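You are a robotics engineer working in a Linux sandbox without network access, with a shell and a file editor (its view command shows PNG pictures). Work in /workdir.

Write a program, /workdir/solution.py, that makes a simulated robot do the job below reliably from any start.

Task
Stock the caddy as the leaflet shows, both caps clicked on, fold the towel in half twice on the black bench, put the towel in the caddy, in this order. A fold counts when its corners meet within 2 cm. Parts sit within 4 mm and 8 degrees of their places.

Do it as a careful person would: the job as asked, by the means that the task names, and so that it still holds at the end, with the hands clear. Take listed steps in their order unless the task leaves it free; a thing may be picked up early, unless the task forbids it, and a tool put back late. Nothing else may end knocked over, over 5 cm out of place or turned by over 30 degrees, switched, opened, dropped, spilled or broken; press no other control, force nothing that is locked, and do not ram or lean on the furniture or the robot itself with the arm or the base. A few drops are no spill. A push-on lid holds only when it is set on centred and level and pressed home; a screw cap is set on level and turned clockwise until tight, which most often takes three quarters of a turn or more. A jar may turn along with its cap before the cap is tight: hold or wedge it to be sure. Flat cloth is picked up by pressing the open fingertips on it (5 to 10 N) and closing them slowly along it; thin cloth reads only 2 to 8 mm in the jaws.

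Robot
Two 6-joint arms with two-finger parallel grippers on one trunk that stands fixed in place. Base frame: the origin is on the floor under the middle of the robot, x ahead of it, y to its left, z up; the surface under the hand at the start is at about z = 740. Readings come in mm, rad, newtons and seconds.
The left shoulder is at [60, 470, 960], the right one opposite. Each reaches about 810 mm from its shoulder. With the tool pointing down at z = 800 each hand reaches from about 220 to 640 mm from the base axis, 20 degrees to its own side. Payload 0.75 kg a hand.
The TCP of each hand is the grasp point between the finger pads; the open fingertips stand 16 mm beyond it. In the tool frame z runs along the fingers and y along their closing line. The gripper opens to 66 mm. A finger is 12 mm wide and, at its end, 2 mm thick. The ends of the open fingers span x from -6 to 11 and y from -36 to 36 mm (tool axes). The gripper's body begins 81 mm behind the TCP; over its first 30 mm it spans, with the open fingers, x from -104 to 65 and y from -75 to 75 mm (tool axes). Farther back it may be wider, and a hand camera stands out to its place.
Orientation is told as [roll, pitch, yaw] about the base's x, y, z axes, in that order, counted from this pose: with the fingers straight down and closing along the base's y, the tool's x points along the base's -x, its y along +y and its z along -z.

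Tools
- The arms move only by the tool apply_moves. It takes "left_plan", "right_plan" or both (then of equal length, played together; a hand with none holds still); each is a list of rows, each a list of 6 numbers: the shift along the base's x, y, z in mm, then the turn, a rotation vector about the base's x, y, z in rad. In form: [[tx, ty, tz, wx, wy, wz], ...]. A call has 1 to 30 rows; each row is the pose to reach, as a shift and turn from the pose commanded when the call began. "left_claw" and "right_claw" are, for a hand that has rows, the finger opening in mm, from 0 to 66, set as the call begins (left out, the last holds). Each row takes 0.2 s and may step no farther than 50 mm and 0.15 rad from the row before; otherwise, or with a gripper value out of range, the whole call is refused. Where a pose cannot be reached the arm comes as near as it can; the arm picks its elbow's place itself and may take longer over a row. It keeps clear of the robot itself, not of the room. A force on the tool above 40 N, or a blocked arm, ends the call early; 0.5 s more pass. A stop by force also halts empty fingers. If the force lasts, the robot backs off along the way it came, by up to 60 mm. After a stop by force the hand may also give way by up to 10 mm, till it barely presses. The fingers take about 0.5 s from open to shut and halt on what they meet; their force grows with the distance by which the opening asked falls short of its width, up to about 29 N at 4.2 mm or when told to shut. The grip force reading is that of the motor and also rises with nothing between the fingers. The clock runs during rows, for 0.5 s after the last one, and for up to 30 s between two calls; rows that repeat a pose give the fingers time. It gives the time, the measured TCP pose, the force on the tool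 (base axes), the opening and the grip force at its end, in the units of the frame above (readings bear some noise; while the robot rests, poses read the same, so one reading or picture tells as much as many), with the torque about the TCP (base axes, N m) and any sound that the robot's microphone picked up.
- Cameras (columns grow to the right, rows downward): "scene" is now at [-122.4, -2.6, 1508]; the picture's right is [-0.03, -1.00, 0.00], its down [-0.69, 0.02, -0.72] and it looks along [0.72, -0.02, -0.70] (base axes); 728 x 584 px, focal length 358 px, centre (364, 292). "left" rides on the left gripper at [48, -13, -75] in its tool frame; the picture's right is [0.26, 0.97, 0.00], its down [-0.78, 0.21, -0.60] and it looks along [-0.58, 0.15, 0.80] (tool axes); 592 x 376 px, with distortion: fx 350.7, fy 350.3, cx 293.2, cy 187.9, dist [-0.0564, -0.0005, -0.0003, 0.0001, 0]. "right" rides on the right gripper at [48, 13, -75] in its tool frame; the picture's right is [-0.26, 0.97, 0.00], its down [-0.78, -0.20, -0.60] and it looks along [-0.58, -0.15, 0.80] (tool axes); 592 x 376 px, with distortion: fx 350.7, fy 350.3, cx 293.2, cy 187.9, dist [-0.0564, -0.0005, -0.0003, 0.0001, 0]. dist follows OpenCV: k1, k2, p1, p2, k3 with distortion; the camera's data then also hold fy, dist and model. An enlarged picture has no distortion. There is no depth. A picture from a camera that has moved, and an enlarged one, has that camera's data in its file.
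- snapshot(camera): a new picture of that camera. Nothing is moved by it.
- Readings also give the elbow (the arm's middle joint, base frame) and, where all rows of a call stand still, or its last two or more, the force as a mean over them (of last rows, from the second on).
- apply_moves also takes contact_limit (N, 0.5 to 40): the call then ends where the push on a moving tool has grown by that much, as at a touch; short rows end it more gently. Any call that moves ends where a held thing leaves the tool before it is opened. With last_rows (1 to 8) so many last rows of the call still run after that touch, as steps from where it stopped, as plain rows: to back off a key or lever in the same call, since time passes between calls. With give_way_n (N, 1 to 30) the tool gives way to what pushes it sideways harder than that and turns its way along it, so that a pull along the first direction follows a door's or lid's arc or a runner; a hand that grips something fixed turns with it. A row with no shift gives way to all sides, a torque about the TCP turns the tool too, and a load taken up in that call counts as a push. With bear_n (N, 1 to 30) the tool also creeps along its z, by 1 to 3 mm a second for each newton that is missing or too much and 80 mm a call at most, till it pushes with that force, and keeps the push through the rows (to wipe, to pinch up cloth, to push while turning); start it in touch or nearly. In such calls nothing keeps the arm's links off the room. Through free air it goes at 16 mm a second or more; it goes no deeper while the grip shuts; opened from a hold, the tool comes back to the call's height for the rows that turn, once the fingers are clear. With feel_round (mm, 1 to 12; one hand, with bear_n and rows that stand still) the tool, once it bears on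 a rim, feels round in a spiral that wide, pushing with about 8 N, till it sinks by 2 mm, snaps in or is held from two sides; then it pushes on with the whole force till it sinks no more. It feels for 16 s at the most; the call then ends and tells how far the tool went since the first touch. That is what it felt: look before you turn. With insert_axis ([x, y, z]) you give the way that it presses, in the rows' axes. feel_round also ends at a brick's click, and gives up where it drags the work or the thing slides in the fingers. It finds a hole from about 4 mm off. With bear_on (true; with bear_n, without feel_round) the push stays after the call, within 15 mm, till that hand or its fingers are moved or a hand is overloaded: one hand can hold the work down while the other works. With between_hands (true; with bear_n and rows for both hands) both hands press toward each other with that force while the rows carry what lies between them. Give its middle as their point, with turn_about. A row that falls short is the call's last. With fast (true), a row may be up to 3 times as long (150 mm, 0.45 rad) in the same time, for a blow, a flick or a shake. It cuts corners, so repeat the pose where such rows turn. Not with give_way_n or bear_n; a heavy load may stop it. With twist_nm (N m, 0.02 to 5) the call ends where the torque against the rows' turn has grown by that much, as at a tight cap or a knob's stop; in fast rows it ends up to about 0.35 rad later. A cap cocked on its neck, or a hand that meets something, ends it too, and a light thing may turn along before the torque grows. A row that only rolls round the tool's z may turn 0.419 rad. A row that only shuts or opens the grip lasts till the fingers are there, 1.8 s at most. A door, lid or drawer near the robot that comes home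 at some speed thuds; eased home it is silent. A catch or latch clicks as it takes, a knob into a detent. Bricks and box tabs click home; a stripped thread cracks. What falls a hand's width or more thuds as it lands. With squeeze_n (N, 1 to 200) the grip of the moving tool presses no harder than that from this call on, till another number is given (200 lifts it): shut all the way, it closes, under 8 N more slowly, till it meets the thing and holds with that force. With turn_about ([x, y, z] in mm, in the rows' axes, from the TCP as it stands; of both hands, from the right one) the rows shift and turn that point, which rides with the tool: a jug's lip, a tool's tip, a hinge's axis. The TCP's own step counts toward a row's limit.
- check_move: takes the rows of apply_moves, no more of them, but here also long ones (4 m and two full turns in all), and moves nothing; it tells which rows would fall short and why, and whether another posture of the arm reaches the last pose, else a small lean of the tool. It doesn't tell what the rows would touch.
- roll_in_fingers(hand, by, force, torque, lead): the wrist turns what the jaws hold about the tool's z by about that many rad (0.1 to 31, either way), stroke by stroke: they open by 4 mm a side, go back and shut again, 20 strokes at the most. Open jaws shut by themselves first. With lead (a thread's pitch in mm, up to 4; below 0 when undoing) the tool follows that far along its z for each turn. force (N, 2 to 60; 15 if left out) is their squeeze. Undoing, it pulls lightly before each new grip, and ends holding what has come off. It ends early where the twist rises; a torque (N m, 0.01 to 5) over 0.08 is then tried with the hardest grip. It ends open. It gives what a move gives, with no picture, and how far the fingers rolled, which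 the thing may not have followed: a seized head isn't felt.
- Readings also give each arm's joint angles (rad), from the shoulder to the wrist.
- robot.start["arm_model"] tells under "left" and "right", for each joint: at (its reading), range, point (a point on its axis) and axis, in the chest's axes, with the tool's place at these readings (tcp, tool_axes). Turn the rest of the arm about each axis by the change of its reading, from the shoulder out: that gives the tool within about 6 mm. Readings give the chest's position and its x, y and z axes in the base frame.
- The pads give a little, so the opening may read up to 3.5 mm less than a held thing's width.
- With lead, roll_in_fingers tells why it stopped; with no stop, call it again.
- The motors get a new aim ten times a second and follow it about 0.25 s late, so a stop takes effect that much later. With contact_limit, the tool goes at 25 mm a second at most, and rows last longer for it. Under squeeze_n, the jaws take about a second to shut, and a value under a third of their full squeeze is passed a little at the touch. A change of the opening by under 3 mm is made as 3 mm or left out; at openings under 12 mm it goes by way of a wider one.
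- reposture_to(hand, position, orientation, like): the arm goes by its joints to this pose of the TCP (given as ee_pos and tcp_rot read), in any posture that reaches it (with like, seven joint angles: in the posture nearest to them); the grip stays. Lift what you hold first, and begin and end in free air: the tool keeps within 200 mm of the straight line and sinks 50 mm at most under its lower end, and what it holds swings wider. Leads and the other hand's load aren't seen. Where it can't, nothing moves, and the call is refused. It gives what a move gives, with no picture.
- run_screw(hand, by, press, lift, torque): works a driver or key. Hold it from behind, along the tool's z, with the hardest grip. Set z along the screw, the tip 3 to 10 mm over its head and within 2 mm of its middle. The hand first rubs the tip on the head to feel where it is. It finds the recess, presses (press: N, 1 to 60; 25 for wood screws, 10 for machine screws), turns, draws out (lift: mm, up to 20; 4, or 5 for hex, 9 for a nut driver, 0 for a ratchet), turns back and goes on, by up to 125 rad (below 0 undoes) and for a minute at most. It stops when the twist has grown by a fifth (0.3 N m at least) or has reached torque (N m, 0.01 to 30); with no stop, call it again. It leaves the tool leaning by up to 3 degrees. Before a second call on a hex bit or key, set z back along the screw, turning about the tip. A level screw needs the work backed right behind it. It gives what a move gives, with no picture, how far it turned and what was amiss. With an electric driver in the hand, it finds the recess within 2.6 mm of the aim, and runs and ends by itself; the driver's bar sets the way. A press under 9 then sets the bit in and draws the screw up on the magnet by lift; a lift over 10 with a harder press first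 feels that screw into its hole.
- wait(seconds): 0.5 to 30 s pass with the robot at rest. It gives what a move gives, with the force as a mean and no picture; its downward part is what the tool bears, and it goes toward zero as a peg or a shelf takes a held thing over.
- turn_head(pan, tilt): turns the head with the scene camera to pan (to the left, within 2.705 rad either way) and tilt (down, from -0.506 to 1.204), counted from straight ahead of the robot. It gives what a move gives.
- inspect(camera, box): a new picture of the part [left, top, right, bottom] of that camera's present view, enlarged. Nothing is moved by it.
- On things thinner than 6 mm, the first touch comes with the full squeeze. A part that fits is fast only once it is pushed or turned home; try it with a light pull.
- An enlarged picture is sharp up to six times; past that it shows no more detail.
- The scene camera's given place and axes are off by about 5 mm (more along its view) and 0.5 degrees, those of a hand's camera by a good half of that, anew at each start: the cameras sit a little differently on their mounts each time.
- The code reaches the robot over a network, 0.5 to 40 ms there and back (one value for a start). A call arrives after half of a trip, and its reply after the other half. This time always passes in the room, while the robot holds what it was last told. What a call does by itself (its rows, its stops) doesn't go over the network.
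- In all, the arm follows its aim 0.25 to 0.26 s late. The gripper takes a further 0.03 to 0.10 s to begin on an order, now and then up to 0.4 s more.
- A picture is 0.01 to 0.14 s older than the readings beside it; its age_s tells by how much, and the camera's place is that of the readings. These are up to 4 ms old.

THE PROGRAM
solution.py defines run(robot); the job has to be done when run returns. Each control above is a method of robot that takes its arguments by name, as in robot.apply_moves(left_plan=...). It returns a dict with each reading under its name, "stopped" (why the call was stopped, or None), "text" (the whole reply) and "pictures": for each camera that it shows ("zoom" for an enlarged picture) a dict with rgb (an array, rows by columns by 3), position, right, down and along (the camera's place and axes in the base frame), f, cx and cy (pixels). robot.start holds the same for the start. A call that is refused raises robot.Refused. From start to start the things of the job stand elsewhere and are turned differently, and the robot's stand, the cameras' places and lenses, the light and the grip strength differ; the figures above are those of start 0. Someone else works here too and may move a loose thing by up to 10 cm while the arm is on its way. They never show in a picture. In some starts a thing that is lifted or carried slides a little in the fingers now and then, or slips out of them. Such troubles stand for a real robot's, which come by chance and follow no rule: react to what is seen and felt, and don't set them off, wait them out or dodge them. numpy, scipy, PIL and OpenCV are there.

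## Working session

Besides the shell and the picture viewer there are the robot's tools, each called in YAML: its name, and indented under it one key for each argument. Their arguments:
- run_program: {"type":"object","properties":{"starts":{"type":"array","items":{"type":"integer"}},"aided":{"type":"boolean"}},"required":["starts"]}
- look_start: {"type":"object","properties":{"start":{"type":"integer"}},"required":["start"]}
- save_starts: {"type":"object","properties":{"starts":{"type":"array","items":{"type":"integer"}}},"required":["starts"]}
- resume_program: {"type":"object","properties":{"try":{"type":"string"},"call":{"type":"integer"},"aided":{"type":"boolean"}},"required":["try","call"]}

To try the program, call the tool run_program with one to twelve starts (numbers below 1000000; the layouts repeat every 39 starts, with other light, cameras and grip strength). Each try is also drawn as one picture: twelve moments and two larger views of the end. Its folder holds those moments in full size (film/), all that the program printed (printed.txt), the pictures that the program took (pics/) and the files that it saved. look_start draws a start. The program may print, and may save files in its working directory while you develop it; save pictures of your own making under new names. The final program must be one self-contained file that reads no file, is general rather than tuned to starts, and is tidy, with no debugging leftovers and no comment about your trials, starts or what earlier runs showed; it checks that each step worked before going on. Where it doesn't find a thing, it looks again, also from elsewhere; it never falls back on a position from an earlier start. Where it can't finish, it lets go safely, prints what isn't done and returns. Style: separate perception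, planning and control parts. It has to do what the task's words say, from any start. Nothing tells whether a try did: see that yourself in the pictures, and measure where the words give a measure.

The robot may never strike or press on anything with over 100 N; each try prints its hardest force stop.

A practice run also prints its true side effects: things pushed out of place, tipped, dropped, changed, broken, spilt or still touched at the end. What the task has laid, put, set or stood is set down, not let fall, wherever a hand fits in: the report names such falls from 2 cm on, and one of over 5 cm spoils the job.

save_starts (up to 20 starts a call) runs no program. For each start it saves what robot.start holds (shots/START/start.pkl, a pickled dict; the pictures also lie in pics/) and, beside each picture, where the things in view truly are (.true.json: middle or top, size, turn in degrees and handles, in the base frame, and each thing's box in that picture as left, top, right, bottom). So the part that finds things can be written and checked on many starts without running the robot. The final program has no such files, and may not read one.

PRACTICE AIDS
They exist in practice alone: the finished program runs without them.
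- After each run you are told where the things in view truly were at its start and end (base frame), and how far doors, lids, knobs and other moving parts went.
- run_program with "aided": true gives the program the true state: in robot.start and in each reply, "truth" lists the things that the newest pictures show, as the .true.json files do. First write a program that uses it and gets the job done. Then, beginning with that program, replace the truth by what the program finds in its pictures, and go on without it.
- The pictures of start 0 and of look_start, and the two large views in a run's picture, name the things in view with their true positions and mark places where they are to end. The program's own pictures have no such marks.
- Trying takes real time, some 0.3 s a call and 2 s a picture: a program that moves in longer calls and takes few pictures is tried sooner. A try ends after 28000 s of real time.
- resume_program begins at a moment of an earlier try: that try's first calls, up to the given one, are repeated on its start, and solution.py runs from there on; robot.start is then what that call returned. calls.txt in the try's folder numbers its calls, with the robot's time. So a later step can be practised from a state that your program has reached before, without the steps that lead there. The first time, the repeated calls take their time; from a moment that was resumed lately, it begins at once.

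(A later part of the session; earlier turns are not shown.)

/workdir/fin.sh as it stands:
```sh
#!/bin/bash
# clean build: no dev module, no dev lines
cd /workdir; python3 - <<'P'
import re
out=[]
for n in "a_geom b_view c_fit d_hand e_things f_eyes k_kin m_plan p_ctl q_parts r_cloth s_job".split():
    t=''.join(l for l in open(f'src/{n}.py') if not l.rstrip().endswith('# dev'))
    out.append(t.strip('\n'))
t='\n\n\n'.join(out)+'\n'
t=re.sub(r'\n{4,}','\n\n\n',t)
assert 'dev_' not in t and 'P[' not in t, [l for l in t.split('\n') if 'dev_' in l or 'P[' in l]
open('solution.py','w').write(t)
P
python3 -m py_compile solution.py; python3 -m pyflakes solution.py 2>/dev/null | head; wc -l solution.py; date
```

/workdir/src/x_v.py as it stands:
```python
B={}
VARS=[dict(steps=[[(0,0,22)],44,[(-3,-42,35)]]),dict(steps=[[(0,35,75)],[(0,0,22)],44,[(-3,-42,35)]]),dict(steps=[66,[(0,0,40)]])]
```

```bash
cd /workdir && cat src/r_cloth.py
```

```text
TOWEL_SIZES = [(410, 305), (410, 148), (210, 160)]
FIRST_CREASE = vec(370, 150, BENCH + 7)
RIDGE_INSET, END_INSET, STACK_ASIDE = 16.0, 67.0, -13.0
RIDGE_AHEAD = {"left": 1.5, "right": -2.5}

# How the hanging towel is laid down: the fingertips' way to go and their height, and the fingers' tilt.
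LAYING = [(230, 147), (197, 135), (165, 122), (133, 108)]
LAYING += [(155 * share, 145 * share ** 1.25) for share in np.linspace(0.72, 0, 9)]
LAYING_TILTS = np.interp([way for way, _ in LAYING], [0, 77, 155], [0.7, 0.85, 0.75])

# How the folded towel is drawn into the tray, stroke by stroke: the fingertips' way past its middle, their height
# and their tilt. The pull shifts the top layer, so the end is lifted once more and laid down slack.
STOWING = [[(-170, 118, 0.49)], [(-80, 118, 0.84), (10, 118, 0.84)], [(58, 55, 0.79), (70, 30, 0.52)],
           [(0, 110, 0.84)], [(36, 70, 0.84), (50, 30, 0.52)]]


class Pinch:
    """A way to take up cloth: the opening, the push, the fingers' tilt toward the cloth, how far in from
    the edge the inner finger stands, and how far the hand goes inward as it shuts. Shut, the fingers hold
    no more than shut_most unless the cloth has bunched; lifted, they hold between least and most."""

    def __init__(self, opening, force, tilt, reach, sweep, shut_most, least, most):
        self.opening, self.force, self.tilt, self.reach, self.sweep = opening, force, tilt, reach, sweep
        self.shut_most, self.least, self.most = shut_most, least, most


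RIDGE_PINCH = Pinch(54, 3.0, 0.0, 0, 0, 9.5, 1.5, 7.5)
END_PINCH = Pinch(60, 12, 0.105, 46, 0, 30, 5.5, 8.5)
STACK_PINCH = Pinch(66, 12, 0.26, 48, 28, 30, 7.5, 30)
SCANT_PINCH = 3.3
P = {}  # dev


class Folder:
    """Folds the towel and lays it in the tray."""

    def __init__(self, rig, eyes, hands, stocker):
        self.rig, self.eyes, self.hands, self.stocker = rig, eyes, hands, stocker
        self.known = self.turned = self.stowed = False
        self.folds = self.misses = self.bunches = self.smoothings = 0
        self.holding = []

    # ---- looking

    def see(self):
        """The towel, as the scene camera sees it from close; its area tells how often it is folded."""
        self.hands.park(*self.rig.arms.values())
        rough = Towel(self.stocker.bench_view())
        folds = int(np.clip(np.round(np.log2(TOWEL_LENGTH * TOWEL_WIDTH / rough.area)), 0, 2))
        view = self.eyes.scene(rough.outline.min(0) - [45, 45, 30], rough.outline.max(0) + [45, 45, 30])
        towel = Towel(view, 2 ** folds)
        dev_towel(towel)  # dev
        return towel, folds

    def edge_by_hand(self, arm, edge, outward, layers):
        """A point of the towel's edge that the arm expects here, as its camera finds it."""
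        found = Towel(self.eyes.hand(arm), layers).edge(edge, outward, span=24)
        dev_log("edge", arm.side, found, "d", (found - edge) @ outward)  # dev
        return found

    def corrections(self, edges, layers):
        """Hover over edges, each a point, its outward direction and the hand's yaw; tells how far off they are."""
        self.hover({arm: (point + 2 * UP, arm.chain.reaching(point + 40 * UP, yaw))
                    for arm, (point, _, yaw) in edges.items()}, 40)
        return {arm: (self.edge_by_hand(arm, point, outward, layers) - point) * [1, 1, 0]
                for arm, (point, outward, _) in edges.items()}

    # ---- handling cloth; a spot is a place for the fingertips and the tool's axes there

    def guide(self, paths, speed):
        """Lead the fingertips through spots."""
        self.rig.travel({arm: [(tips - fingertip(axes), axes) for tips, axes in path]
                         for arm, path in paths.items()}, speed)

    def hover(self, spots, opening):
        """Bring the open fingertips to rest just over spots on the towel."""
        targets = {arm: (tips + 13 * UP - fingertip(axes), axes) for arm, (tips, axes) in spots.items()}
        paths = {}
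        for arm, (position, axes) in targets.items():
            here, now = arm.pose()
            paths[arm] = [(here + max(0.0, position[2] + 25 - here[2]) * UP, now),
                          (position + np.clip(here[2] - position[2], 25, 60) * UP, axes), (position, axes)]
        self.rig.travel(paths, **{f"{arm.side}_claw": float(opening) for arm in spots})
        self.rig.settle(targets, 2.0, 2)

    def pinch(self, spots, way, inward=np.zeros(3)):
        """Press the fingertips on spots and shut them slowly; tells how far off the spots they came down."""
        rig, arms = self.rig, list(spots)
        pressing = {"bear_n": way.force + 3 * min(self.misses, 2), "insert_axis": DOWN}
        rig.settle({arm: (tips + 10 * UP - fingertip(axes), axes) for arm, (tips, axes) in spots.items()}, 1.5, 3)
        self.guide({arm: [spot] for arm, spot in spots.items()}, 60)
        rig.stay(arms, 5, **pressing)
        strays = {arm: arm.pose()[0] + fingertip(axes) - tips for arm, (tips, axes) in spots.items()}
        dev_log("pressed", *strays.values())  # dev
        sweep = np.linspace(0, way.sweep, 9)[1:]
        rig.send({arm: [(arm.aim[0] + far * inward, arm.aim[1]) for far in sweep] for arm in arms},
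                 squeeze_n=6, **pressing, **{f"{arm.side}_claw": 0.0 for arm in arms})
        self.holding = list(arms)
        rig.claw(arms, 0, 2, squeeze_n=200, **pressing)
        self.holding.sort(key=lambda arm: -arm.opening)
        bunched = self.holding[0].opening > way.shut_most
        grips = {arm: arm.pose()[0] + fingertip(axes) for arm, (_, axes) in spots.items()}
        self.guide({arm: [(grips[arm] + 25 * UP + 8 * inward, axes)] for arm, (_, axes) in spots.items()}, 60)
        dev_log("RES op", *[arm.opening for arm in arms])  # dev
        self.holding.sort(key=lambda arm: arm.opening > SCANT_PINCH)
        missed = min(arm.opening for arm in arms) < way.least
        bunched = bunched or max(arm.opening for arm in arms) > way.most
        if missed or bunched and self.bunches < 2:
            self.misses, self.bunches = self.misses + missed, self.bunches + bunched
            self.guide({arm: [(grips[arm] + 3 * UP, axes)] for arm, (_, axes) in spots.items()}, 60)
            self.release(way.opening)
            raise Failure("the fingers did not catch the towel cleanly")
        self.misses = self.bunches = 0
        for arm in arms:
            rig.anchor(arm)
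        return strays

    def take_edge(self, arm, edge, outward, layers, way):
        """Pinch up all layers at a point of the edge, one finger on the bench; tells how far off it came down."""
        yaw = heading(outward) + np.pi / 2
        yaw += np.pi * (np.cos(yaw - arm.chain.outward(edge)) < 0)
        tilt = turn(way.tilt * np.cross(UP, outward))

        def spot(edge):
            tips = at_height(edge - outward * (way.reach - way.opening / 2 * np.cos(way.tilt)),
                             BENCH + max(way.opening / 2 * np.sin(way.tilt), 4.5 * layers))
            return tips, arm.chain.leaning(tips, yaw, tilt)

        self.hover({arm: spot(edge)}, way.opening)
        return self.pinch({arm: spot(self.edge_by_hand(arm, edge, outward, layers))}, way, -outward)[arm]

    def release(self, opening, stroke=np.zeros(3)):
        """Open the fingers and stroke the pinched cloth flat with the inner one as they leave.

        Of two hands, the one with a scant pinch, or else the fuller one, goes first, past the towel's edge:
        the other keeps the towel from coming along if it has caught on a fingertip.
        """
        arms = list(self.holding)
        for arm in arms:
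            self.rig.claw([arm], opening, 2)
            self.holding.remove(arm)
            position, axes = arm.pose()
            aside = 50 * axes[:, 0] * [1, 1, 0] * (len(arms) > 1)
            off = stroke + 12 * unit(stroke) + 25 * UP
            self.rig.travel({arm: [(position + step, axes) for step in (stroke, off + aside)]}, 110)
            self.rig.travel({arm: [(arm.pose()[0] + 35 * UP, arm.pose()[1])]}, 110, **{f"{arm.side}_claw": 60.0})
        self.hands.park(*arms)

    def drop(self, arm):
        """Let go of the cloth, if the hand has it, from low down."""
        if arm in self.holding:
            self.holding.remove(arm)
            position = arm.pose()[0]
            self.rig.move(arm, at_height(position, min(position[2], BENCH + 60)), speed=80)
            self.rig.claw([arm], 44, 2)

    def rub(self, spots, shift, angle=0.0):
        """Press the open fingertips on spots of the towel, and slide or turn it under them."""
        pressing = {"bear_n": 6, "insert_axis": DOWN}
        self.hover(spots, 60)
        self.guide({arm: [spot] for arm, spot in spots.items()}, 60)
        self.rig.stay(list(spots), 5, **pressing)
        shares = np.linspace(0, 0.5, 17 if angle else 6)[1:]
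        for _ in range(2):
            self.rig.send({arm: [(arm.aim[0] + share * shift, turn(share * angle * UP) @ arm.aim[1])
                                 for share in shares] for arm in spots}, **pressing)
        self.rig.follow({arm: [(arm.pose()[0] + 40 * UP, arm.pose()[1])] for arm in spots})
        self.hands.park(*spots)

    # ---- the steps

    def smooth(self, towel):
        """Draw a pleat out of the open towel, by one half of it."""
        lengthwise, across = towel.shortfall()
        if lengthwise > across:
            way, size, asides = towel.left, towel.length, {self.rig.left: 0}
        else:
            way, size = towel.ahead * (1 if towel.middle[0] < 440 else -1), towel.width
            asides = {arm: 135 * SIDES[arm.side] for arm in self.rig.arms.values()}
        shift, spots = min(max(lengthwise, across) + 22, 120) * way, {}
        for arm, aside in asides.items():
            tips = at_height(arm.offset(towel.middle + (size / 2 - 45) * way + aside * towel.left), towel.top)
            choices = [arm.chain.leaning(at, 0.0) for at in (tips, tips + shift)]
            spots[arm] = tips, max(choices, key=lambda axes: axes[2, 2])
        self.rub(spots, shift)

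    def find_middle_line(self, towel):
        """The spots at both ends of the open towel's middle line, found by each hand's camera; and the ways inward."""
        handy = 1 if towel.middle[0] < 413 else -1
        edges, inward, hems, spots = {}, {}, {}, {}
        for arm in self.rig.arms.values():
            side = SIDES[arm.side]
            middle, ahead = towel.midway(towel.corner(-1, side), towel.corner(1, side))
            edges[arm], inward[arm] = middle + RIDGE_AHEAD[arm.side] * ahead, side * np.cross(ahead, UP)
            hems[arm] = towel.edge(towel.corner(handy, side) + 30 * inward[arm], handy * ahead), handy * ahead
        shifts = self.corrections({arm: (arm.offset(hem), way, heading(inward[arm]))
                                   for arm, (hem, way) in hems.items()}, 1)
        dev_log("RES sh", *[round(s[0], 1) for s in shifts.values()])  # dev
        for arm, (hem, _) in hems.items():
            edges[arm] = towel.edge(edges[arm], -inward[arm]) + arm.offset(hem) - hem + shifts[arm]
            tips = at_height(edges[arm] + RIDGE_INSET * inward[arm], towel.top + 1)
            spots[arm] = tips, arm.chain.leaning(tips, heading(inward[arm]))
        self.hover(spots, RIDGE_PINCH.opening)
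        for arm, (tips, axes) in spots.items():
            found = self.edge_by_hand(arm, edges[arm], -inward[arm], 1)
            spots[arm] = tips + (found - edges[arm]) * [1, 1, 0], axes
        return spots, inward

    def fold_lengthwise(self, towel):
        """Lift the towel by its middle line with both hands, and lay it down doubled."""
        front = min(towel.corner(-1, 1)[0], towel.corner(-1, -1)[0], self.stocker.caddy([-TRAY_HALF[0], 0, 0])[0] - 8)
        crease = np.maximum(FIRST_CREASE, [front + 20, 0, 0])
        spots, inward = self.find_middle_line(towel)
        self.pinch(spots, RIDGE_PINCH)
        paths = {}
        for arm, (tips, _) in spots.items():
            side, high = SIDES[arm.side], at_height(tips, BENCH + 160)
            end = at_height(arm.offset(crease + [0, side * (TOWEL_LENGTH / 2 - RIDGE_INSET - 1), 0]), crease[2])
            paths[arm] = [(high, arm.chain.leaning(high, heading(inward[arm])))]
            for (way, height), tilt in zip(LAYING, LAYING_TILTS):
                tips = end + [way, 0, height]
                paths[arm].append((tips, arm.chain.leaning(tips, -side * np.pi / 2, turn([0, -tilt, 0]))))
        self.guide({arm: path[:2] for arm, path in paths.items()}, 120)
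        self.guide({arm: path[2:] for arm, path in paths.items()}, 80)
        self.release(24, vec(-22, 0, 0))

    def fold_across(self, strip):
        """Carry the strip's left end over onto its right end."""
        arm, way = self.rig.left, END_PINCH
        hems = [strip.edge(strip.corner(1, side) - 35 * side * strip.left, strip.ahead) for side in (1, -1)]
        left = unit(hems[0] - hems[1])
        ahead = np.cross(left, UP)
        moving, lying = (strip.edge(hem + 35 * side * left - END_INSET * ahead, side * left)
                         for hem, side in zip(hems, (1, -1)))
        goal = arm.offset(lying)
        goal = goal + self.corrections({arm: (goal, -left, heading(ahead))}, 2)[arm]
        stray = self.take_edge(arm, arm.offset(moving), left, 2, way)
        rest = Towel(self.eyes.around(lying, 130, 10), 2)
        drawn = rest.edge(lying, -left, 20) - lying
        hem = hems[1] + drawn
        goal = goal + 1.45 * drawn + rest.edge(hem, ahead) - hem + (stray @ ahead + 1.5) * ahead
        position, axes = arm.pose()
        start, end = position + fingertip(axes), at_height(goal + (way.reach + 7.5) * left, BENCH + 30)
        landing = arm.chain.reaching(at_height(end - 30 * left, BENCH + 60), heading(ahead))
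        swing, shares = turn_of(landing @ axes.T), np.linspace(0.05, 1, 20)
        heights = np.interp(shares, [0, 0.15, 0.6, 1], [start[2], BENCH + 65, BENCH + 65, BENCH + 52])
        path = [(at_height(start + share * (end - start), height), turn(share * swing) @ axes)
                for share, height in zip(shares, heights)]
        self.guide({arm: path}, 100)
        self.rig.settle({arm: (path[-1][0] - fingertip(landing), landing)}, 1.5, 2)
        self.guide({arm: [(end, landing)]}, 60)
        self.release(44, -30 * left)

    def swivel(self, stack):
        """Press on the folded towel and turn it round where it lies, its closed end toward the caddy."""
        arm = self.rig.left
        tips = at_height(arm.offset(stack.middle), stack.top)
        self.rub({arm: (tips, tool_axes(arm.chain.outward(tips) - np.pi / 2))}, np.zeros(3), np.pi)

    def stow(self, stack):
        """Take the folded towel by its closed end and draw it over the rim into the tray."""
        arm, tray = self.stocker.arm, self.stocker.caddy_by_arm()
        outward, drawn = -stack.left, -tray.axes[:, 1]
        edge = stack.edge((stack.corner(1, -1) + stack.corner(-1, -1)) / 2 + STACK_ASIDE * stack.ahead, outward)
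        self.take_edge(arm, arm.offset(edge), outward, 4, STACK_PINCH)
        position, axes = arm.pose()
        square = tool_axes(heading(tray.axes[:, 0]))
        strokes = [[(at_height(tray([STACK_ASIDE, 0, 0]) + far * drawn, BENCH + height),
                     turn(tilt * np.cross(drawn, UP)) @ square) for far, height, tilt in stroke] for stroke in STOWING]
        raised = at_height(position + fingertip(axes) + 40 * outward, BENCH + 45), axes
        self.guide({arm: [raised] + strokes[0]}, 110)
        for stroke in strokes[1:]:
            self.guide({arm: stroke}, 80)
        self.release(40)

    def advance(self):
        """One step toward the folded towel in the tray, and a look at what came of it."""
        self.stocker.track_caddy()
        towel, folds = self.see()
        if folds == 0 and max(towel.shortfall()) > 16 and self.smoothings < 3:
            self.smoothings += 1
            self.smooth(towel)
        elif folds == 0:
            self.fold_lengthwise(towel)
        elif folds == 1:
            self.fold_across(towel)
        elif not self.turned:
            self.swivel(towel)
            self.turned = True
        else:
            self.stow(towel)
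        towel, folds = self.see()
        if folds == 2 and self.turned and not self.stowed and towel.middle[1] > -200: dev_rep("W", self.rig, True)  # dev
        self.stowed = folds == 2 and np.abs(self.stocker.caddy.inverse()(towel.middle)[:2]).max() < 50
        dev_log("RES is", round(towel.length), round(towel.width))  # dev
        if not self.stowed and not np.allclose([towel.length, towel.width], TOWEL_SIZES[folds], atol=35):
            raise Failure(f"the towel measures {towel.length:.0f} by {towel.width:.0f} mm")
        self.folds = folds
```

```bash
cd /workdir && printf 'B={}\nVARS=[{}]\n' > src/x_v.py && ./fin.sh && cp solution.py final_v3.py && mkdir -p bak/v5 && cp src/*.py bak/v5/ && cat dev/r2.sh dev/r3.sh dev/f2.py
```

```text
2214 solution.py
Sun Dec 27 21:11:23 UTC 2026
#!/bin/bash
cd /workdir; for r in runs/$1_*; do echo -n "$(basename $r | sed 's/.*start//'): "; grep -h "^RES" $r/log.txt | grep -v "stocked\|undone 0\|RES is\|^RES $\|RES sh\|RES op\|RES W" | sed 's/RES //; s/ sl .*//' | tr '\n' '|' | sed 's/\.0\b//g; s/, /,/g; s/a move was cut short (stopped in row//g'; echo; done
#!/bin/bash
cd /workdir; dev/r2.sh $1; for r in runs/$1_*; do echo -n "$(basename $r | sed 's/.*start//'):"; grep -h "^CAP \(felt\|end\)" $r/log.txt | sed 's/CAP felt.*/f/; s/CAP end True/T/; s/CAP end False/F/' | tr -d '\n'; echo -n ' '; done; echo; date
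import sys,re,glob,ast,numpy as np
np.set_printoptions(linewidth=200,suppress=True,precision=2)
def load(runs):
    rows=[]
    for r in sorted(sum([glob.glob(f'/workdir/runs/{n}_*') for n in runs],[])):
        try: L=open(r+'/log.txt').read().split('\n')
        except: continue
        a=[i for i,l in enumerate(L) if l.startswith('RES F1')]; b=[i for i,l in enumerate(L) if l.startswith('RES 2 ')]
        if not a or not b: continue
        S=L[a[0]:b[0]+1]; p=[i for i,l in enumerate(S) if l.startswith('pressed')]
        if not p: continue
        p=p[-1]; g=lambda x:(lambda m:(np.array(ast.literal_eval(m[1])),np.array(ast.literal_eval(m[2])),float(m[3])))(re.search(r'L (\[.*?\]) F (\[.*?\]) op ([\d.]+)',x))
        c=[g(x) for x in S[p-1:p+4] if x.startswith(' #')]
        F1=np.array([ast.literal_eval(x) for x in re.findall(r'\[.*?\]',S[0])]); m=re.match(r'RES 2 (\d+) (.*)',S[-1]); E=np.array(ast.literal_eval(m[2]))
        ed=[float(l.split()[-1]) for l in S if l.startswith('edge left')]
        v=[l for l in L if l.startswith('VARIANT')]
        rows.append(dict(r=r.split('/')[-1].replace('start',''),v=v[0][8:] if v else '',F1=F1,E=E,sp=int(m[1]),st=np.array(ast.literal_eval(S[p][8:])),c=c,ed=ed,n=len([l for l in S if l.startswith('pressed')])))
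    return rows
if __name__=='__main__':
    R=load(sys.argv[1:]); R=[d for d in R if abs(d['F1']).max()<17 and len(d['c'])==4]
    y=np.array([d['E'][0,1]-d['E'][2,1]+d['F1'][0,1] for d in R]); sp=np.array([d['sp'] for d in R])
    print(len(R),'slip hist',np.histogram(y,np.arange(-10,22,2))); print('spread',np.histogram(sp,[0,13,15,17,19,21,23,30,99]))
    E=np.array([d['E'].ravel() for d in R]); print('E mean',E.mean(0),'sd',E.std(0)); F=np.array([d['F1'].ravel() for d in R]); print('F1',F.mean(0),F.std(0))
    X={'op1':[d['c'][1][2] for d in R],'op2':[d['c'][2][2] for d in R],'op3':[d['c'][3][2] for d in R],'sx':[d['st'][0] for d in R],'sy':[d['st'][1] for d in R],'sz':[d['st'][2] for d in R],'dy':[d['c'][2][0][1]-d['c'][0][0][1] for d in R],'dz':[d['c'][2][0][2]-d['c'][0][0][2] for d in R],'Fz':[d['c'][0][1][2] for d in R],'F1x':[d['F1'][0,0] for d in R],'F1y':[d['F1'][0,1] for d in R],'F1xr':[d['F1'][1,0] for d in R],'x':[d['c'][0][0][0] for d in R],'e0':[d['ed'][0] for d in R],'e1':[d['ed'][-1] for d in R]}
    for k,x in X.items(): print(f'{k:5s} {np.mean(x):6.1f} {np.std(x):4.1f} r slip {np.corrcoef(x,y)[0,1]:5.2f}  r top x,y 3rd x,y',np.array([np.corrcoef(x,E[:,j])[0,1] for j in (0,1,4,5)]))
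    for d,s in zip(R,y):
        if d['sp']>=19 or s>4: print(d['r'],d['sp'],s,d['F1'].ravel(),d['E'].ravel(),'op',[c[2] for c in d['c'][1:]],d['st'],'mv',d['c'][2][0]-d['c'][0][0],d['ed'],d['n'])
```

run_program:
  starts: [3013,3014,3015,3016,3017,3018,3019,3020,3021,3022,3023,3024]

```text
start 3013: the program ran to its end; ended at 588 s after 535 calls; force stops 0; side effects: none; picture: runs/096_start3013/film.png
truly, at the start (base frame, mm): round brush middle [334.0, 305.0, 768.0], turned 169.0 degrees; red tape roll middle [563.0, 255.0, 749.0], turned -150.0 degrees; blue tape roll middle [454.0, 272.0, 749.0], turned -118.0 degrees; waste bag roll middle [415.0, 454.0, 770.0], turned 69.0 degrees; peg cap middle [431.0, 372.0, 748.0], turned -127.0 degrees; peg cap middle [471.0, 193.0, 748.0], turned -86.0 degrees; towel middle [421.0, -90.0, 743.0], its own corners [[274.0, 122.0, 743.0], [265.0, -280.0, 743.0], [562.0, -296.0, 743.0], [570.0, 106.0, 743.0]], 100% lying open; black bench top [564.0, -80.0, 740.0], turned 0.0 degrees; caddy top [410.0, -425.0, 744.0], turned -90.0 degrees; caddy middle [448.0, -425.0, 790.0], turned -90.0 degrees; leaflet middle [761.0, -337.0, 873.0], turned -93.0 degrees
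truly, at the end (base frame, mm): round brush middle [570.0, -354.0, 780.0], turned 93.0 degrees; red tape roll middle [573.0, -429.0, 779.0], turned 121.0 degrees; blue tape roll middle [572.0, -430.0, 798.0], turned 154.0 degrees; waste bag roll middle [572.0, -499.0, 800.0], turned -58.0 degrees; peg cap middle [572.0, -499.0, 840.0], turned 121.0 degrees; peg cap middle [572.0, -429.0, 818.0], turned -168.0 degrees; towel middle [408.0, -442.0, 759.0], its own corners [[316.0, -377.0, 765.0], [327.0, -374.0, 747.0], [319.0, -360.0, 749.0], [315.0, -371.0, 759.0]], 26% lying open; black bench top [564.0, -80.0, 740.0], turned 0.0 degrees; caddy top [410.0, -425.0, 744.0], turned -90.0 degrees; caddy middle [448.0, -425.0, 790.0], turned -90.0 degrees
Setback: a move was cut short (stopped in row 5 (left hand): the held thing left the tool; the commanded pose is now the measured one)
The caddy is stocked and the folded towel lies in it.

start 3014: the program ran to its end; ended at 565 s after 523 calls; force stops 0; side effects: none; picture: runs/096_start3014/film.png
truly, at the start (base frame, mm): round brush middle [400.0, 376.0, 768.0], turned 38.0 degrees; red tape roll middle [377.0, 259.0, 749.0], turned 157.0 degrees; blue tape roll middle [570.0, 386.0, 749.0], turned -74.0 degrees; waste bag roll middle [460.0, 214.0, 770.0], turned -62.0 degrees; peg cap middle [480.0, 300.0, 748.0], turned 6.0 degrees; peg cap middle [492.0, 386.0, 748.0], turned -97.0 degrees; towel middle [501.0, -31.0, 743.0], its own corners [[339.0, 171.0, 743.0], [357.0, -231.0, 743.0], [654.0, -227.0, 743.0], [636.0, 175.0, 743.0]], 100% lying open; black bench top [614.0, -30.0, 740.0], turned 0.0 degrees; caddy top [460.0, -375.0, 744.0], turned -90.0 degrees
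truly, at the end (base frame, mm): round brush middle [621.0, -302.0, 780.0], turned -46.0 degrees; red tape roll middle [623.0, -379.0, 779.0], turned 96.0 degrees; blue tape roll middle [623.0, -379.0, 798.0], turned -162.0 degrees; waste bag roll middle [622.0, -448.0, 800.0], turned -133.0 degrees; peg cap middle [622.0, -379.0, 818.0], turned -69.0 degrees; peg cap middle [622.0, -449.0, 840.0], turned 173.0 degrees; towel middle [450.0, -393.0, 759.0], its own corners [[368.0, -317.0, 765.0], [370.0, -315.0, 747.0], [369.0, -303.0, 751.0], [367.0, -311.0, 759.0]], 25% lying open; black bench top [614.0, -30.0, 740.0], turned 0.0 degrees; caddy top [460.0, -375.0, 744.0], turned -90.0 degrees; caddy middle [498.0, -375.0, 790.0], turned -90.0 degrees
Setback: a move was cut short (stopped in row 5 (left hand): the held thing left the tool; the commanded pose is now the measured one)
The caddy is stocked and the folded towel lies in it.

start 3015: the program ran to its end; ended at 516 s after 463 calls; force stops 0; side effects: none; picture: runs/096_start3015/film.png
truly, at the start (base frame, mm): round brush middle [458.0, 405.0, 768.0], turned 3.0 degrees; red tape roll middle [364.0, 427.0, 749.0], turned -58.0 degrees; blue tape roll middle [367.0, 337.0, 749.0], turned -120.0 degrees; waste bag roll middle [699.0, 206.0, 770.0], turned 132.0 degrees; peg cap middle [619.0, 348.0, 748.0], turned -80.0 degrees; peg cap middle [559.0, 253.0, 748.0], turned -177.0 degrees; towel middle [540.0, -32.0, 743.0], its own corners [[376.0, 168.0, 743.0], [398.0, -233.0, 743.0], [695.0, -226.0, 743.0], [673.0, 175.0, 743.0]], 100% lying open; black bench top [614.0, -30.0, 740.0], turned 0.0 degrees; caddy top [460.0, -375.0, 744.0], turned -90.0 degrees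; caddy middle [498.0, -375.0, 790.0], turned -90.0 degrees
truly, at the end (base frame, mm): round brush middle [620.0, -303.0, 780.0], turned -73.0 degrees; red tape roll middle [623.0, -379.0, 779.0], turned -143.0 degrees; blue tape roll middle [622.0, -379.0, 798.0], turned 172.0 degrees; waste bag roll middle [622.0, -449.0, 800.0], turned 59.0 degrees; peg cap middle [622.0, -379.0, 818.0], turned -163.0 degrees; peg cap middle [622.0, -449.0, 840.0], turned 110.0 degrees; towel middle [447.0, -387.0, 758.0], its own corners [[377.0, -299.0, 767.0], [373.0, -302.0, 747.0], [373.0, -291.0, 752.0], [373.0, -293.0, 759.0]], 26% lying open; black bench top [614.0, -30.0, 740.0], turned 0.0 degrees; caddy top [460.0, -375.0, 744.0], turned -90.0 degrees; caddy middle [498.0, -375.0, 790.0], turned -90.0 degrees
The caddy is stocked and the folded towel lies in it.

start 3016: the program ran to its end; ended at 592 s after 539 calls; force stops 0; side effects: none; picture: runs/096_start3016/film.png
truly, at the start (base frame, mm): round brush middle [354.0, 318.0, 768.0], turned 38.0 degrees; red tape roll middle [528.0, 365.0, 749.0], turned 97.0 degrees; blue tape roll middle [441.0, 251.0, 749.0], turned -114.0 degrees; waste bag roll middle [555.0, 252.0, 770.0], turned -148.0 degrees; peg cap middle [453.0, 355.0, 748.0], turned -151.0 degrees; peg cap middle [334.0, 238.0, 748.0], turned -132.0 degrees; towel middle [512.0, -27.0, 743.0], its own corners [[377.0, 194.0, 743.0], [345.0, -207.0, 743.0], [641.0, -240.0, 743.0], [672.0, 160.0, 743.0]], 100% lying open; black bench top [614.0, -30.0, 740.0], turned 0.0 degrees; caddy top [460.0, -375.0, 744.0], turned -90.0 degrees; caddy middle [498.0, -375.0, 790.0], turned -90.0 degrees
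truly, at the end (base frame, mm): round brush middle [620.0, -303.0, 780.0], turned 18.0 degrees; red tape roll middle [623.0, -380.0, 779.0], turned 18.0 degrees; blue tape roll middle [623.0, -379.0, 798.0], turned -171.0 degrees; waste bag roll middle [622.0, -449.0, 800.0], turned 124.0 degrees; peg cap middle [622.0, -379.0, 818.0], turned 128.0 degrees; peg cap middle [622.0, -449.0, 840.0], turned 174.0 degrees; towel middle [451.0, -388.0, 758.0], its own corners [[372.0, -309.0, 767.0], [370.0, -311.0, 747.0], [367.0, -300.0, 752.0], [367.0, -303.0, 759.0]], 26% lying open; black bench top [614.0, -30.0, 740.0], turned 0.0 degrees; caddy top [460.0, -375.0, 744.0], turned -90.0 degrees; caddy middle [498.0, -375.0, 790.0], turned -90.0 degrees
Setback: a move was cut short (stopped in row 6 (left hand): the held thing left the tool; the commanded pose is now the measured one)
Setback: a move was cut short (stopped in row 6 (left hand): the held thing left the tool; the commanded pose is now the measured one)
The caddy is stocked and the folded towel lies in it.

start 3017: the program ran to its end; ended at 515 s after 463 calls; force stops 0; side effects: none; picture: runs/096_start3017/film.png
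truly, at the start (base frame, mm): round brush middle [488.0, 400.0, 768.0], turned -170.0 degrees; red tape roll middle [432.0, 273.0, 749.0], turned -108.0 degrees; blue tape roll middle [345.0, 325.0, 749.0], turned -36.0 degrees; waste bag roll middle [616.0, 442.0, 770.0], turned 18.0 degrees; peg cap middle [678.0, 197.0, 748.0], turned 102.0 degrees; peg cap middle [422.0, 397.0, 748.0], turned -113.0 degrees; towel middle [401.0, -3.0, 743.0], its own corners [[248.0, 205.0, 743.0], [251.0, -197.0, 743.0], [548.0, -205.0, 743.0], [545.0, 197.0, 743.0]], 100% lying open; black bench top [564.0, -30.0, 740.0], turned 0.0 degrees; caddy top [410.0, -375.0, 744.0], turned -90.0 degrees; caddy middle [448.0, -375.0, 790.0], turned -90.0 degrees
truly, at the end (base frame, mm): round brush middle [570.0, -303.0, 780.0], turned 97.0 degrees; red tape roll middle [572.0, -378.0, 779.0], turned 168.0 degrees; blue tape roll middle [573.0, -378.0, 798.0], turned -121.0 degrees; waste bag roll middle [572.0, -449.0, 800.0], turned -98.0 degrees; peg cap middle [572.0, -449.0, 840.0], turned 5.0 degrees; peg cap middle [572.0, -379.0, 818.0], turned 147.0 degrees; towel middle [409.0, -390.0, 758.0], its own corners [[338.0, -303.0, 767.0], [337.0, -303.0, 747.0], [334.0, -294.0, 752.0], [332.0, -298.0, 759.0]], 26% lying open; black bench top [564.0, -30.0, 740.0], turned 0.0 degrees; caddy top [410.0, -375.0, 744.0], turned -90.0 degrees; caddy middle [448.0, -375.0, 790.0], turned -90.0 degrees
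The caddy is stocked and the folded towel lies in it.

start 3018: the program ran to its end; ended at 548 s after 474 calls; force stops 0; side effects: none; picture: runs/096_start3018/film.png
truly, at the start (base frame, mm): round brush middle [697.0, 350.0, 768.0], turned -23.0 degrees; red tape roll middle [594.0, 323.0, 749.0], turned 7.0 degrees; blue tape roll middle [426.0, 238.0, 749.0], turned -90.0 degrees; waste bag roll middle [565.0, 233.0, 770.0], turned -97.0 degrees; peg cap middle [333.0, 224.0, 748.0], turned 162.0 degrees; peg cap middle [680.0, 186.0, 748.0], turned -170.0 degrees; towel middle [467.0, -38.0, 743.0], its own corners [[307.0, 166.0, 743.0], [321.0, -236.0, 743.0], [618.0, -236.0, 743.0], [604.0, 166.0, 743.0]], 100% lying open; black bench top [614.0, -30.0, 740.0], turned 0.0 degrees; caddy top [460.0, -375.0, 744.0], turned -90.0 degrees
truly, at the end (base frame, mm): round brush middle [621.0, -304.0, 780.0], turned -105.0 degrees; red tape roll middle [622.0, -379.0, 779.0], turned -79.0 degrees; blue tape roll middle [623.0, -379.0, 798.0], turned -160.0 degrees; waste bag roll middle [622.0, -449.0, 800.0], turned -180.0 degrees; peg cap middle [622.0, -449.0, 840.0], turned 96.0 degrees; peg cap middle [622.0, -379.0, 818.0], turned 115.0 degrees; towel middle [446.0, -388.0, 758.0], its own corners [[370.0, -299.0, 768.0], [371.0, -312.0, 747.0], [370.0, -298.0, 751.0], [364.0, -293.0, 759.0]], 27% lying open; black bench top [614.0, -30.0, 740.0], turned 0.0 degrees; caddy top [460.0, -375.0, 744.0], turned -90.0 degrees; caddy middle [498.0, -375.0, 790.0], turned -90.0 degrees
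The caddy is stocked and the folded towel lies in it.

start 3019: the program ran to its end; ended at 560 s after 511 calls; force stops 0; side effects: none; picture: runs/096_start3019/film.png
truly, at the start (base frame, mm): round brush middle [694.0, 175.0, 768.0], turned -110.0 degrees; red tape roll middle [450.0, 475.0, 749.0], turned 87.0 degrees; blue tape roll middle [530.0, 311.0, 749.0], turned -80.0 degrees; waste bag roll middle [553.0, 225.0, 770.0], turned -176.0 degrees; peg cap middle [576.0, 393.0, 748.0], turned -132.0 degrees; peg cap middle [345.0, 274.0, 748.0], turned 160.0 degrees; towel middle [458.0, -44.0, 743.0], its own corners [[300.0, 161.0, 743.0], [311.0, -241.0, 743.0], [608.0, -243.0, 743.0], [597.0, 159.0, 743.0]], 100% lying open; black bench top [564.0, -30.0, 740.0], turned 0.0 degrees; caddy top [410.0, -375.0, 744.0], turned -90.0 degrees; caddy middle [448.0, -375.0, 790.0], turned -90.0 degrees
truly, at the end (base frame, mm): round brush middle [568.0, -304.0, 780.0], turned -177.0 degrees; red tape roll middle [569.0, -380.0, 779.0], turned -19.0 degrees; blue tape roll middle [570.0, -380.0, 798.0], turned -164.0 degrees; waste bag roll middle [568.0, -450.0, 800.0], turned 94.0 degrees; peg cap middle [569.0, -381.0, 818.0], turned 131.0 degrees; peg cap middle [568.0, -451.0, 840.0], turned 81.0 degrees; towel middle [416.0, -391.0, 759.0], its own corners [[335.0, -315.0, 765.0], [335.0, -316.0, 747.0], [329.0, -307.0, 752.0], [332.0, -310.0, 759.0]], 26% lying open; black bench top [564.0, -30.0, 740.0], turned 0.0 degrees; caddy top [407.0, -375.0, 744.0], turned -91.0 degrees; caddy middle [445.0, -375.0, 790.0], turned -91.0 degrees
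truly, parts that move: mailer tuck flap turns from 90 (shut) to 0 (open) degrees: -0 at the start, -0 to -0 on the way, -0 at the end
The caddy is stocked and the folded towel lies in it.

start 3020: the program ran to its end; ended at 501 s after 445 calls; force stops 0; side effects: none; picture: runs/096_start3020/film.png
truly, at the start (base frame, mm): round brush middle [530.0, 409.0, 768.0], turned 131.0 degrees; red tape roll middle [734.0, 240.0, 749.0], turned 179.0 degrees; blue tape roll middle [470.0, 252.0, 749.0], turned -136.0 degrees; waste bag roll middle [643.0, 308.0, 770.0], turned -72.0 degrees; peg cap middle [344.0, 235.0, 748.0], turned 56.0 degrees; peg cap middle [554.0, 213.0, 748.0], turned -97.0 degrees; towel middle [498.0, -37.0, 743.0], its own corners [[348.0, 174.0, 743.0], [345.0, -229.0, 743.0], [642.0, -241.0, 743.0], [645.0, 161.0, 743.0]], 100% lying open; black bench top [614.0, -30.0, 740.0], turned 0.0 degrees; caddy top [460.0, -375.0, 744.0], turned -90.0 degrees; caddy middle [498.0, -375.0, 790.0], turned -90.0 degrees
truly, at the end (base frame, mm): round brush middle [620.0, -303.0, 780.0], turned 50.0 degrees; red tape roll middle [623.0, -379.0, 779.0], turned 96.0 degrees; blue tape roll middle [623.0, -380.0, 798.0], turned 156.0 degrees; waste bag roll middle [622.0, -449.0, 800.0], turned -160.0 degrees; peg cap middle [622.0, -379.0, 818.0], turned -1.0 degrees; peg cap middle [622.0, -449.0, 840.0], turned -173.0 degrees; towel middle [449.0, -390.0, 758.0], its own corners [[367.0, -314.0, 767.0], [369.0, -315.0, 747.0], [367.0, -301.0, 750.0], [363.0, -307.0, 760.0]], 26% lying open; black bench top [614.0, -30.0, 740.0], turned 0.0 degrees; caddy top [460.0, -375.0, 744.0], turned -90.0 degrees;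 caddy middle [498.0, -375.0, 790.0], turned -90.0 degrees
The caddy is stocked and the folded towel lies in it.

start 3021: the program ran to its end; ended at 533 s after 472 calls; force stops 0; side effects: none; picture: runs/096_start3021/film.png
truly, at the start (base frame, mm): round brush middle [349.0, 470.0, 768.0], turned -139.0 degrees; red tape roll middle [593.0, 269.0, 749.0], turned 174.0 degrees; blue tape roll middle [245.0, 227.0, 749.0], turned 11.0 degrees; waste bag roll middle [318.0, 216.0, 770.0], turned 42.0 degrees; peg cap middle [566.0, 190.0, 748.0], turned -123.0 degrees; peg cap middle [321.0, 313.0, 748.0], turned -5.0 degrees; towel middle [389.0, -21.0, 743.0], its own corners [[237.0, 188.0, 743.0], [238.0, -215.0, 743.0], [535.0, -224.0, 743.0], [534.0, 179.0, 743.0]], 100% lying open; black bench top [514.0, -30.0, 740.0], turned 0.0 degrees; caddy top [360.0, -375.0, 744.0], turned -90.0 degrees; caddy middle [398.0, -375.0, 790.0], turned -90.0 degrees
truly, at the end (base frame, mm): round brush middle [522.0, -304.0, 780.0], turned 113.0 degrees; red tape roll middle [523.0, -380.0, 779.0], turned 85.0 degrees; blue tape roll middle [523.0, -380.0, 798.0], turned -61.0 degrees; waste bag roll middle [522.0, -450.0, 800.0], turned -33.0 degrees; peg cap middle [522.0, -449.0, 840.0], turned 148.0 degrees; peg cap middle [522.0, -379.0, 818.0], turned -86.0 degrees; towel middle [337.0, -389.0, 758.0], its own corners [[281.0, -296.0, 767.0], [282.0, -289.0, 747.0], [282.0, -281.0, 752.0], [281.0, -285.0, 760.0]], 26% lying open; black bench top [514.0, -30.0, 740.0], turned 0.0 degrees; caddy top [360.0, -375.0, 744.0], turned -90.0 degrees; caddy middle [398.0, -375.0, 790.0], turned -90.0 degrees; leaflet middle [721.0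, -337.0, 873.0], turned -91.0 degrees
Setback: the brush is not where it was
The caddy is stocked and the folded towel lies in it.

start 3022: the program ran to its end; ended at 532 s after 486 calls; force stops 0; side effects: none; picture: runs/096_start3022/film.png
truly, at the start (base frame, mm): round brush middle [304.0, 379.0, 768.0], turned 1.0 degrees; red tape roll middle [377.0, 408.0, 749.0], turned 18.0 degrees; blue tape roll middle [523.0, 238.0, 749.0], turned 62.0 degrees; waste bag roll middle [711.0, 417.0, 770.0], turned 144.0 degrees; peg cap middle [576.0, 339.0, 748.0], turned -50.0 degrees; peg cap middle [504.0, 373.0, 748.0], turned -1.0 degrees; towel middle [476.0, -37.0, 743.0], its own corners [[339.0, 183.0, 743.0], [311.0, -219.0, 743.0], [606.0, -249.0, 743.0], [635.0, 151.0, 743.0]], 100% lying open; black bench top [564.0, -30.0, 740.0], turned 0.0 degrees; caddy top [410.0, -375.0, 744.0], turned -90.0 degrees; caddy middle [448.0, -375.0, 790.0], turned -90.0 degrees
truly, at the end (base frame, mm): round brush middle [570.0, -304.0, 780.0], turned -70.0 degrees; red tape roll middle [573.0, -378.0, 779.0], turned -71.0 degrees; blue tape roll middle [573.0, -378.0, 798.0], turned -12.0 degrees; waste bag roll middle [572.0, -448.0, 800.0], turned 35.0 degrees; peg cap middle [572.0, -449.0, 840.0], turned -144.0 degrees; peg cap middle [572.0, -379.0, 818.0], turned -89.0 degrees; towel middle [409.0, -392.0, 759.0], its own corners [[338.0, -310.0, 769.0], [333.0, -310.0, 747.0], [330.0, -300.0, 752.0], [330.0, -301.0, 760.0]], 26% lying open; black bench top [564.0, -30.0, 740.0], turned 0.0 degrees; caddy top [410.0, -375.0, 744.0], turned -90.0 degrees; caddy middle [448.0, -375.0, 790.0], turned -90.0 degrees
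The caddy is stocked and the folded towel lies in it.

start 3023: the program ran to its end; ended at 548 s after 503 calls; force stops 0; side effects: none; picture: runs/096_start3023/film.png
truly, at the start (base frame, mm): round brush middle [444.0, 320.0, 768.0], turned 17.0 degrees; red tape roll middle [432.0, 480.0, 749.0], turned 155.0 degrees; blue tape roll middle [709.0, 334.0, 749.0], turned -157.0 degrees; waste bag roll middle [377.0, 349.0, 770.0], turned 101.0 degrees; peg cap middle [552.0, 262.0, 748.0], turned 118.0 degrees; peg cap middle [415.0, 239.0, 748.0], turned -163.0 degrees; towel middle [504.0, -8.0, 743.0], its own corners [[359.0, 206.0, 743.0], [346.0, -196.0, 743.0], [642.0, -215.0, 743.0], [655.0, 186.0, 743.0]], 100% lying open; black bench top [614.0, -30.0, 740.0], turned 0.0 degrees; caddy top [460.0, -375.0, 744.0], turned -90.0 degrees
truly, at the end (base frame, mm): round brush middle [620.0, -303.0, 780.0], turned -49.0 degrees; red tape roll middle [623.0, -379.0, 779.0], turned 59.0 degrees; blue tape roll middle [622.0, -378.0, 798.0], turned 120.0 degrees; waste bag roll middle [621.0, -449.0, 800.0], turned 18.0 degrees; peg cap middle [622.0, -449.0, 840.0], turned 38.0 degrees; peg cap middle [622.0, -379.0, 818.0], turned 130.0 degrees; towel middle [450.0, -381.0, 757.0], its own corners [[375.0, -299.0, 767.0], [372.0, -297.0, 747.0], [369.0, -291.0, 752.0], [369.0, -293.0, 760.0]], 27% lying open; black bench top [614.0, -30.0, 740.0], turned 0.0 degrees; caddy top [460.0, -375.0, 744.0], turned -90.0 degrees; caddy middle [498.0, -375.0, 790.0], turned -90.0 degrees
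The caddy is stocked and the folded towel lies in it.

start 3024: the program ran to its end; ended at 527 s after 471 calls; force stops 0; side effects: none; picture: runs/096_start3024/film.png
truly, at the start (base frame, mm): round brush middle [326.0, 361.0, 768.0], turned -10.0 degrees; red tape roll middle [272.0, 240.0, 749.0], turned 47.0 degrees; blue tape roll middle [500.0, 319.0, 749.0], turned -70.0 degrees; waste bag roll middle [521.0, 221.0, 770.0], turned -172.0 degrees; peg cap middle [697.0, 287.0, 748.0], turned -153.0 degrees; peg cap middle [636.0, 211.0, 748.0], turned 9.0 degrees; towel middle [431.0, -33.0, 743.0], its own corners [[286.0, 181.0, 743.0], [273.0, -221.0, 743.0], [570.0, -240.0, 743.0], [582.0, 162.0, 743.0]], 100% lying open; black bench top [564.0, -30.0, 740.0], turned 0.0 degrees; caddy top [410.0, -375.0, 744.0], turned -90.0 degrees
truly, at the end (base frame, mm): round brush middle [571.0, -303.0, 780.0], turned -85.0 degrees; red tape roll middle [573.0, -379.0, 779.0], turned -15.0 degrees; blue tape roll middle [573.0, -379.0, 798.0], turned -157.0 degrees; waste bag roll middle [571.0, -449.0, 800.0], turned 102.0 degrees; peg cap middle [572.0, -379.0, 818.0], turned 112.0 degrees; peg cap middle [572.0, -449.0, 840.0], turned -83.0 degrees; towel middle [393.0, -390.0, 759.0], its own corners [[312.0, -316.0, 766.0], [314.0, -310.0, 747.0], [309.0, -302.0, 752.0], [308.0, -307.0, 759.0]], 26% lying open; black bench top [564.0, -30.0, 740.0], turned 0.0 degrees; caddy top [410.0, -375.0, 744.0], turned -90.0 degrees; caddy middle [448.0, -375.0, 790.0], turned -90.0 degrees
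The caddy is stocked and the folded towel lies in it.
```

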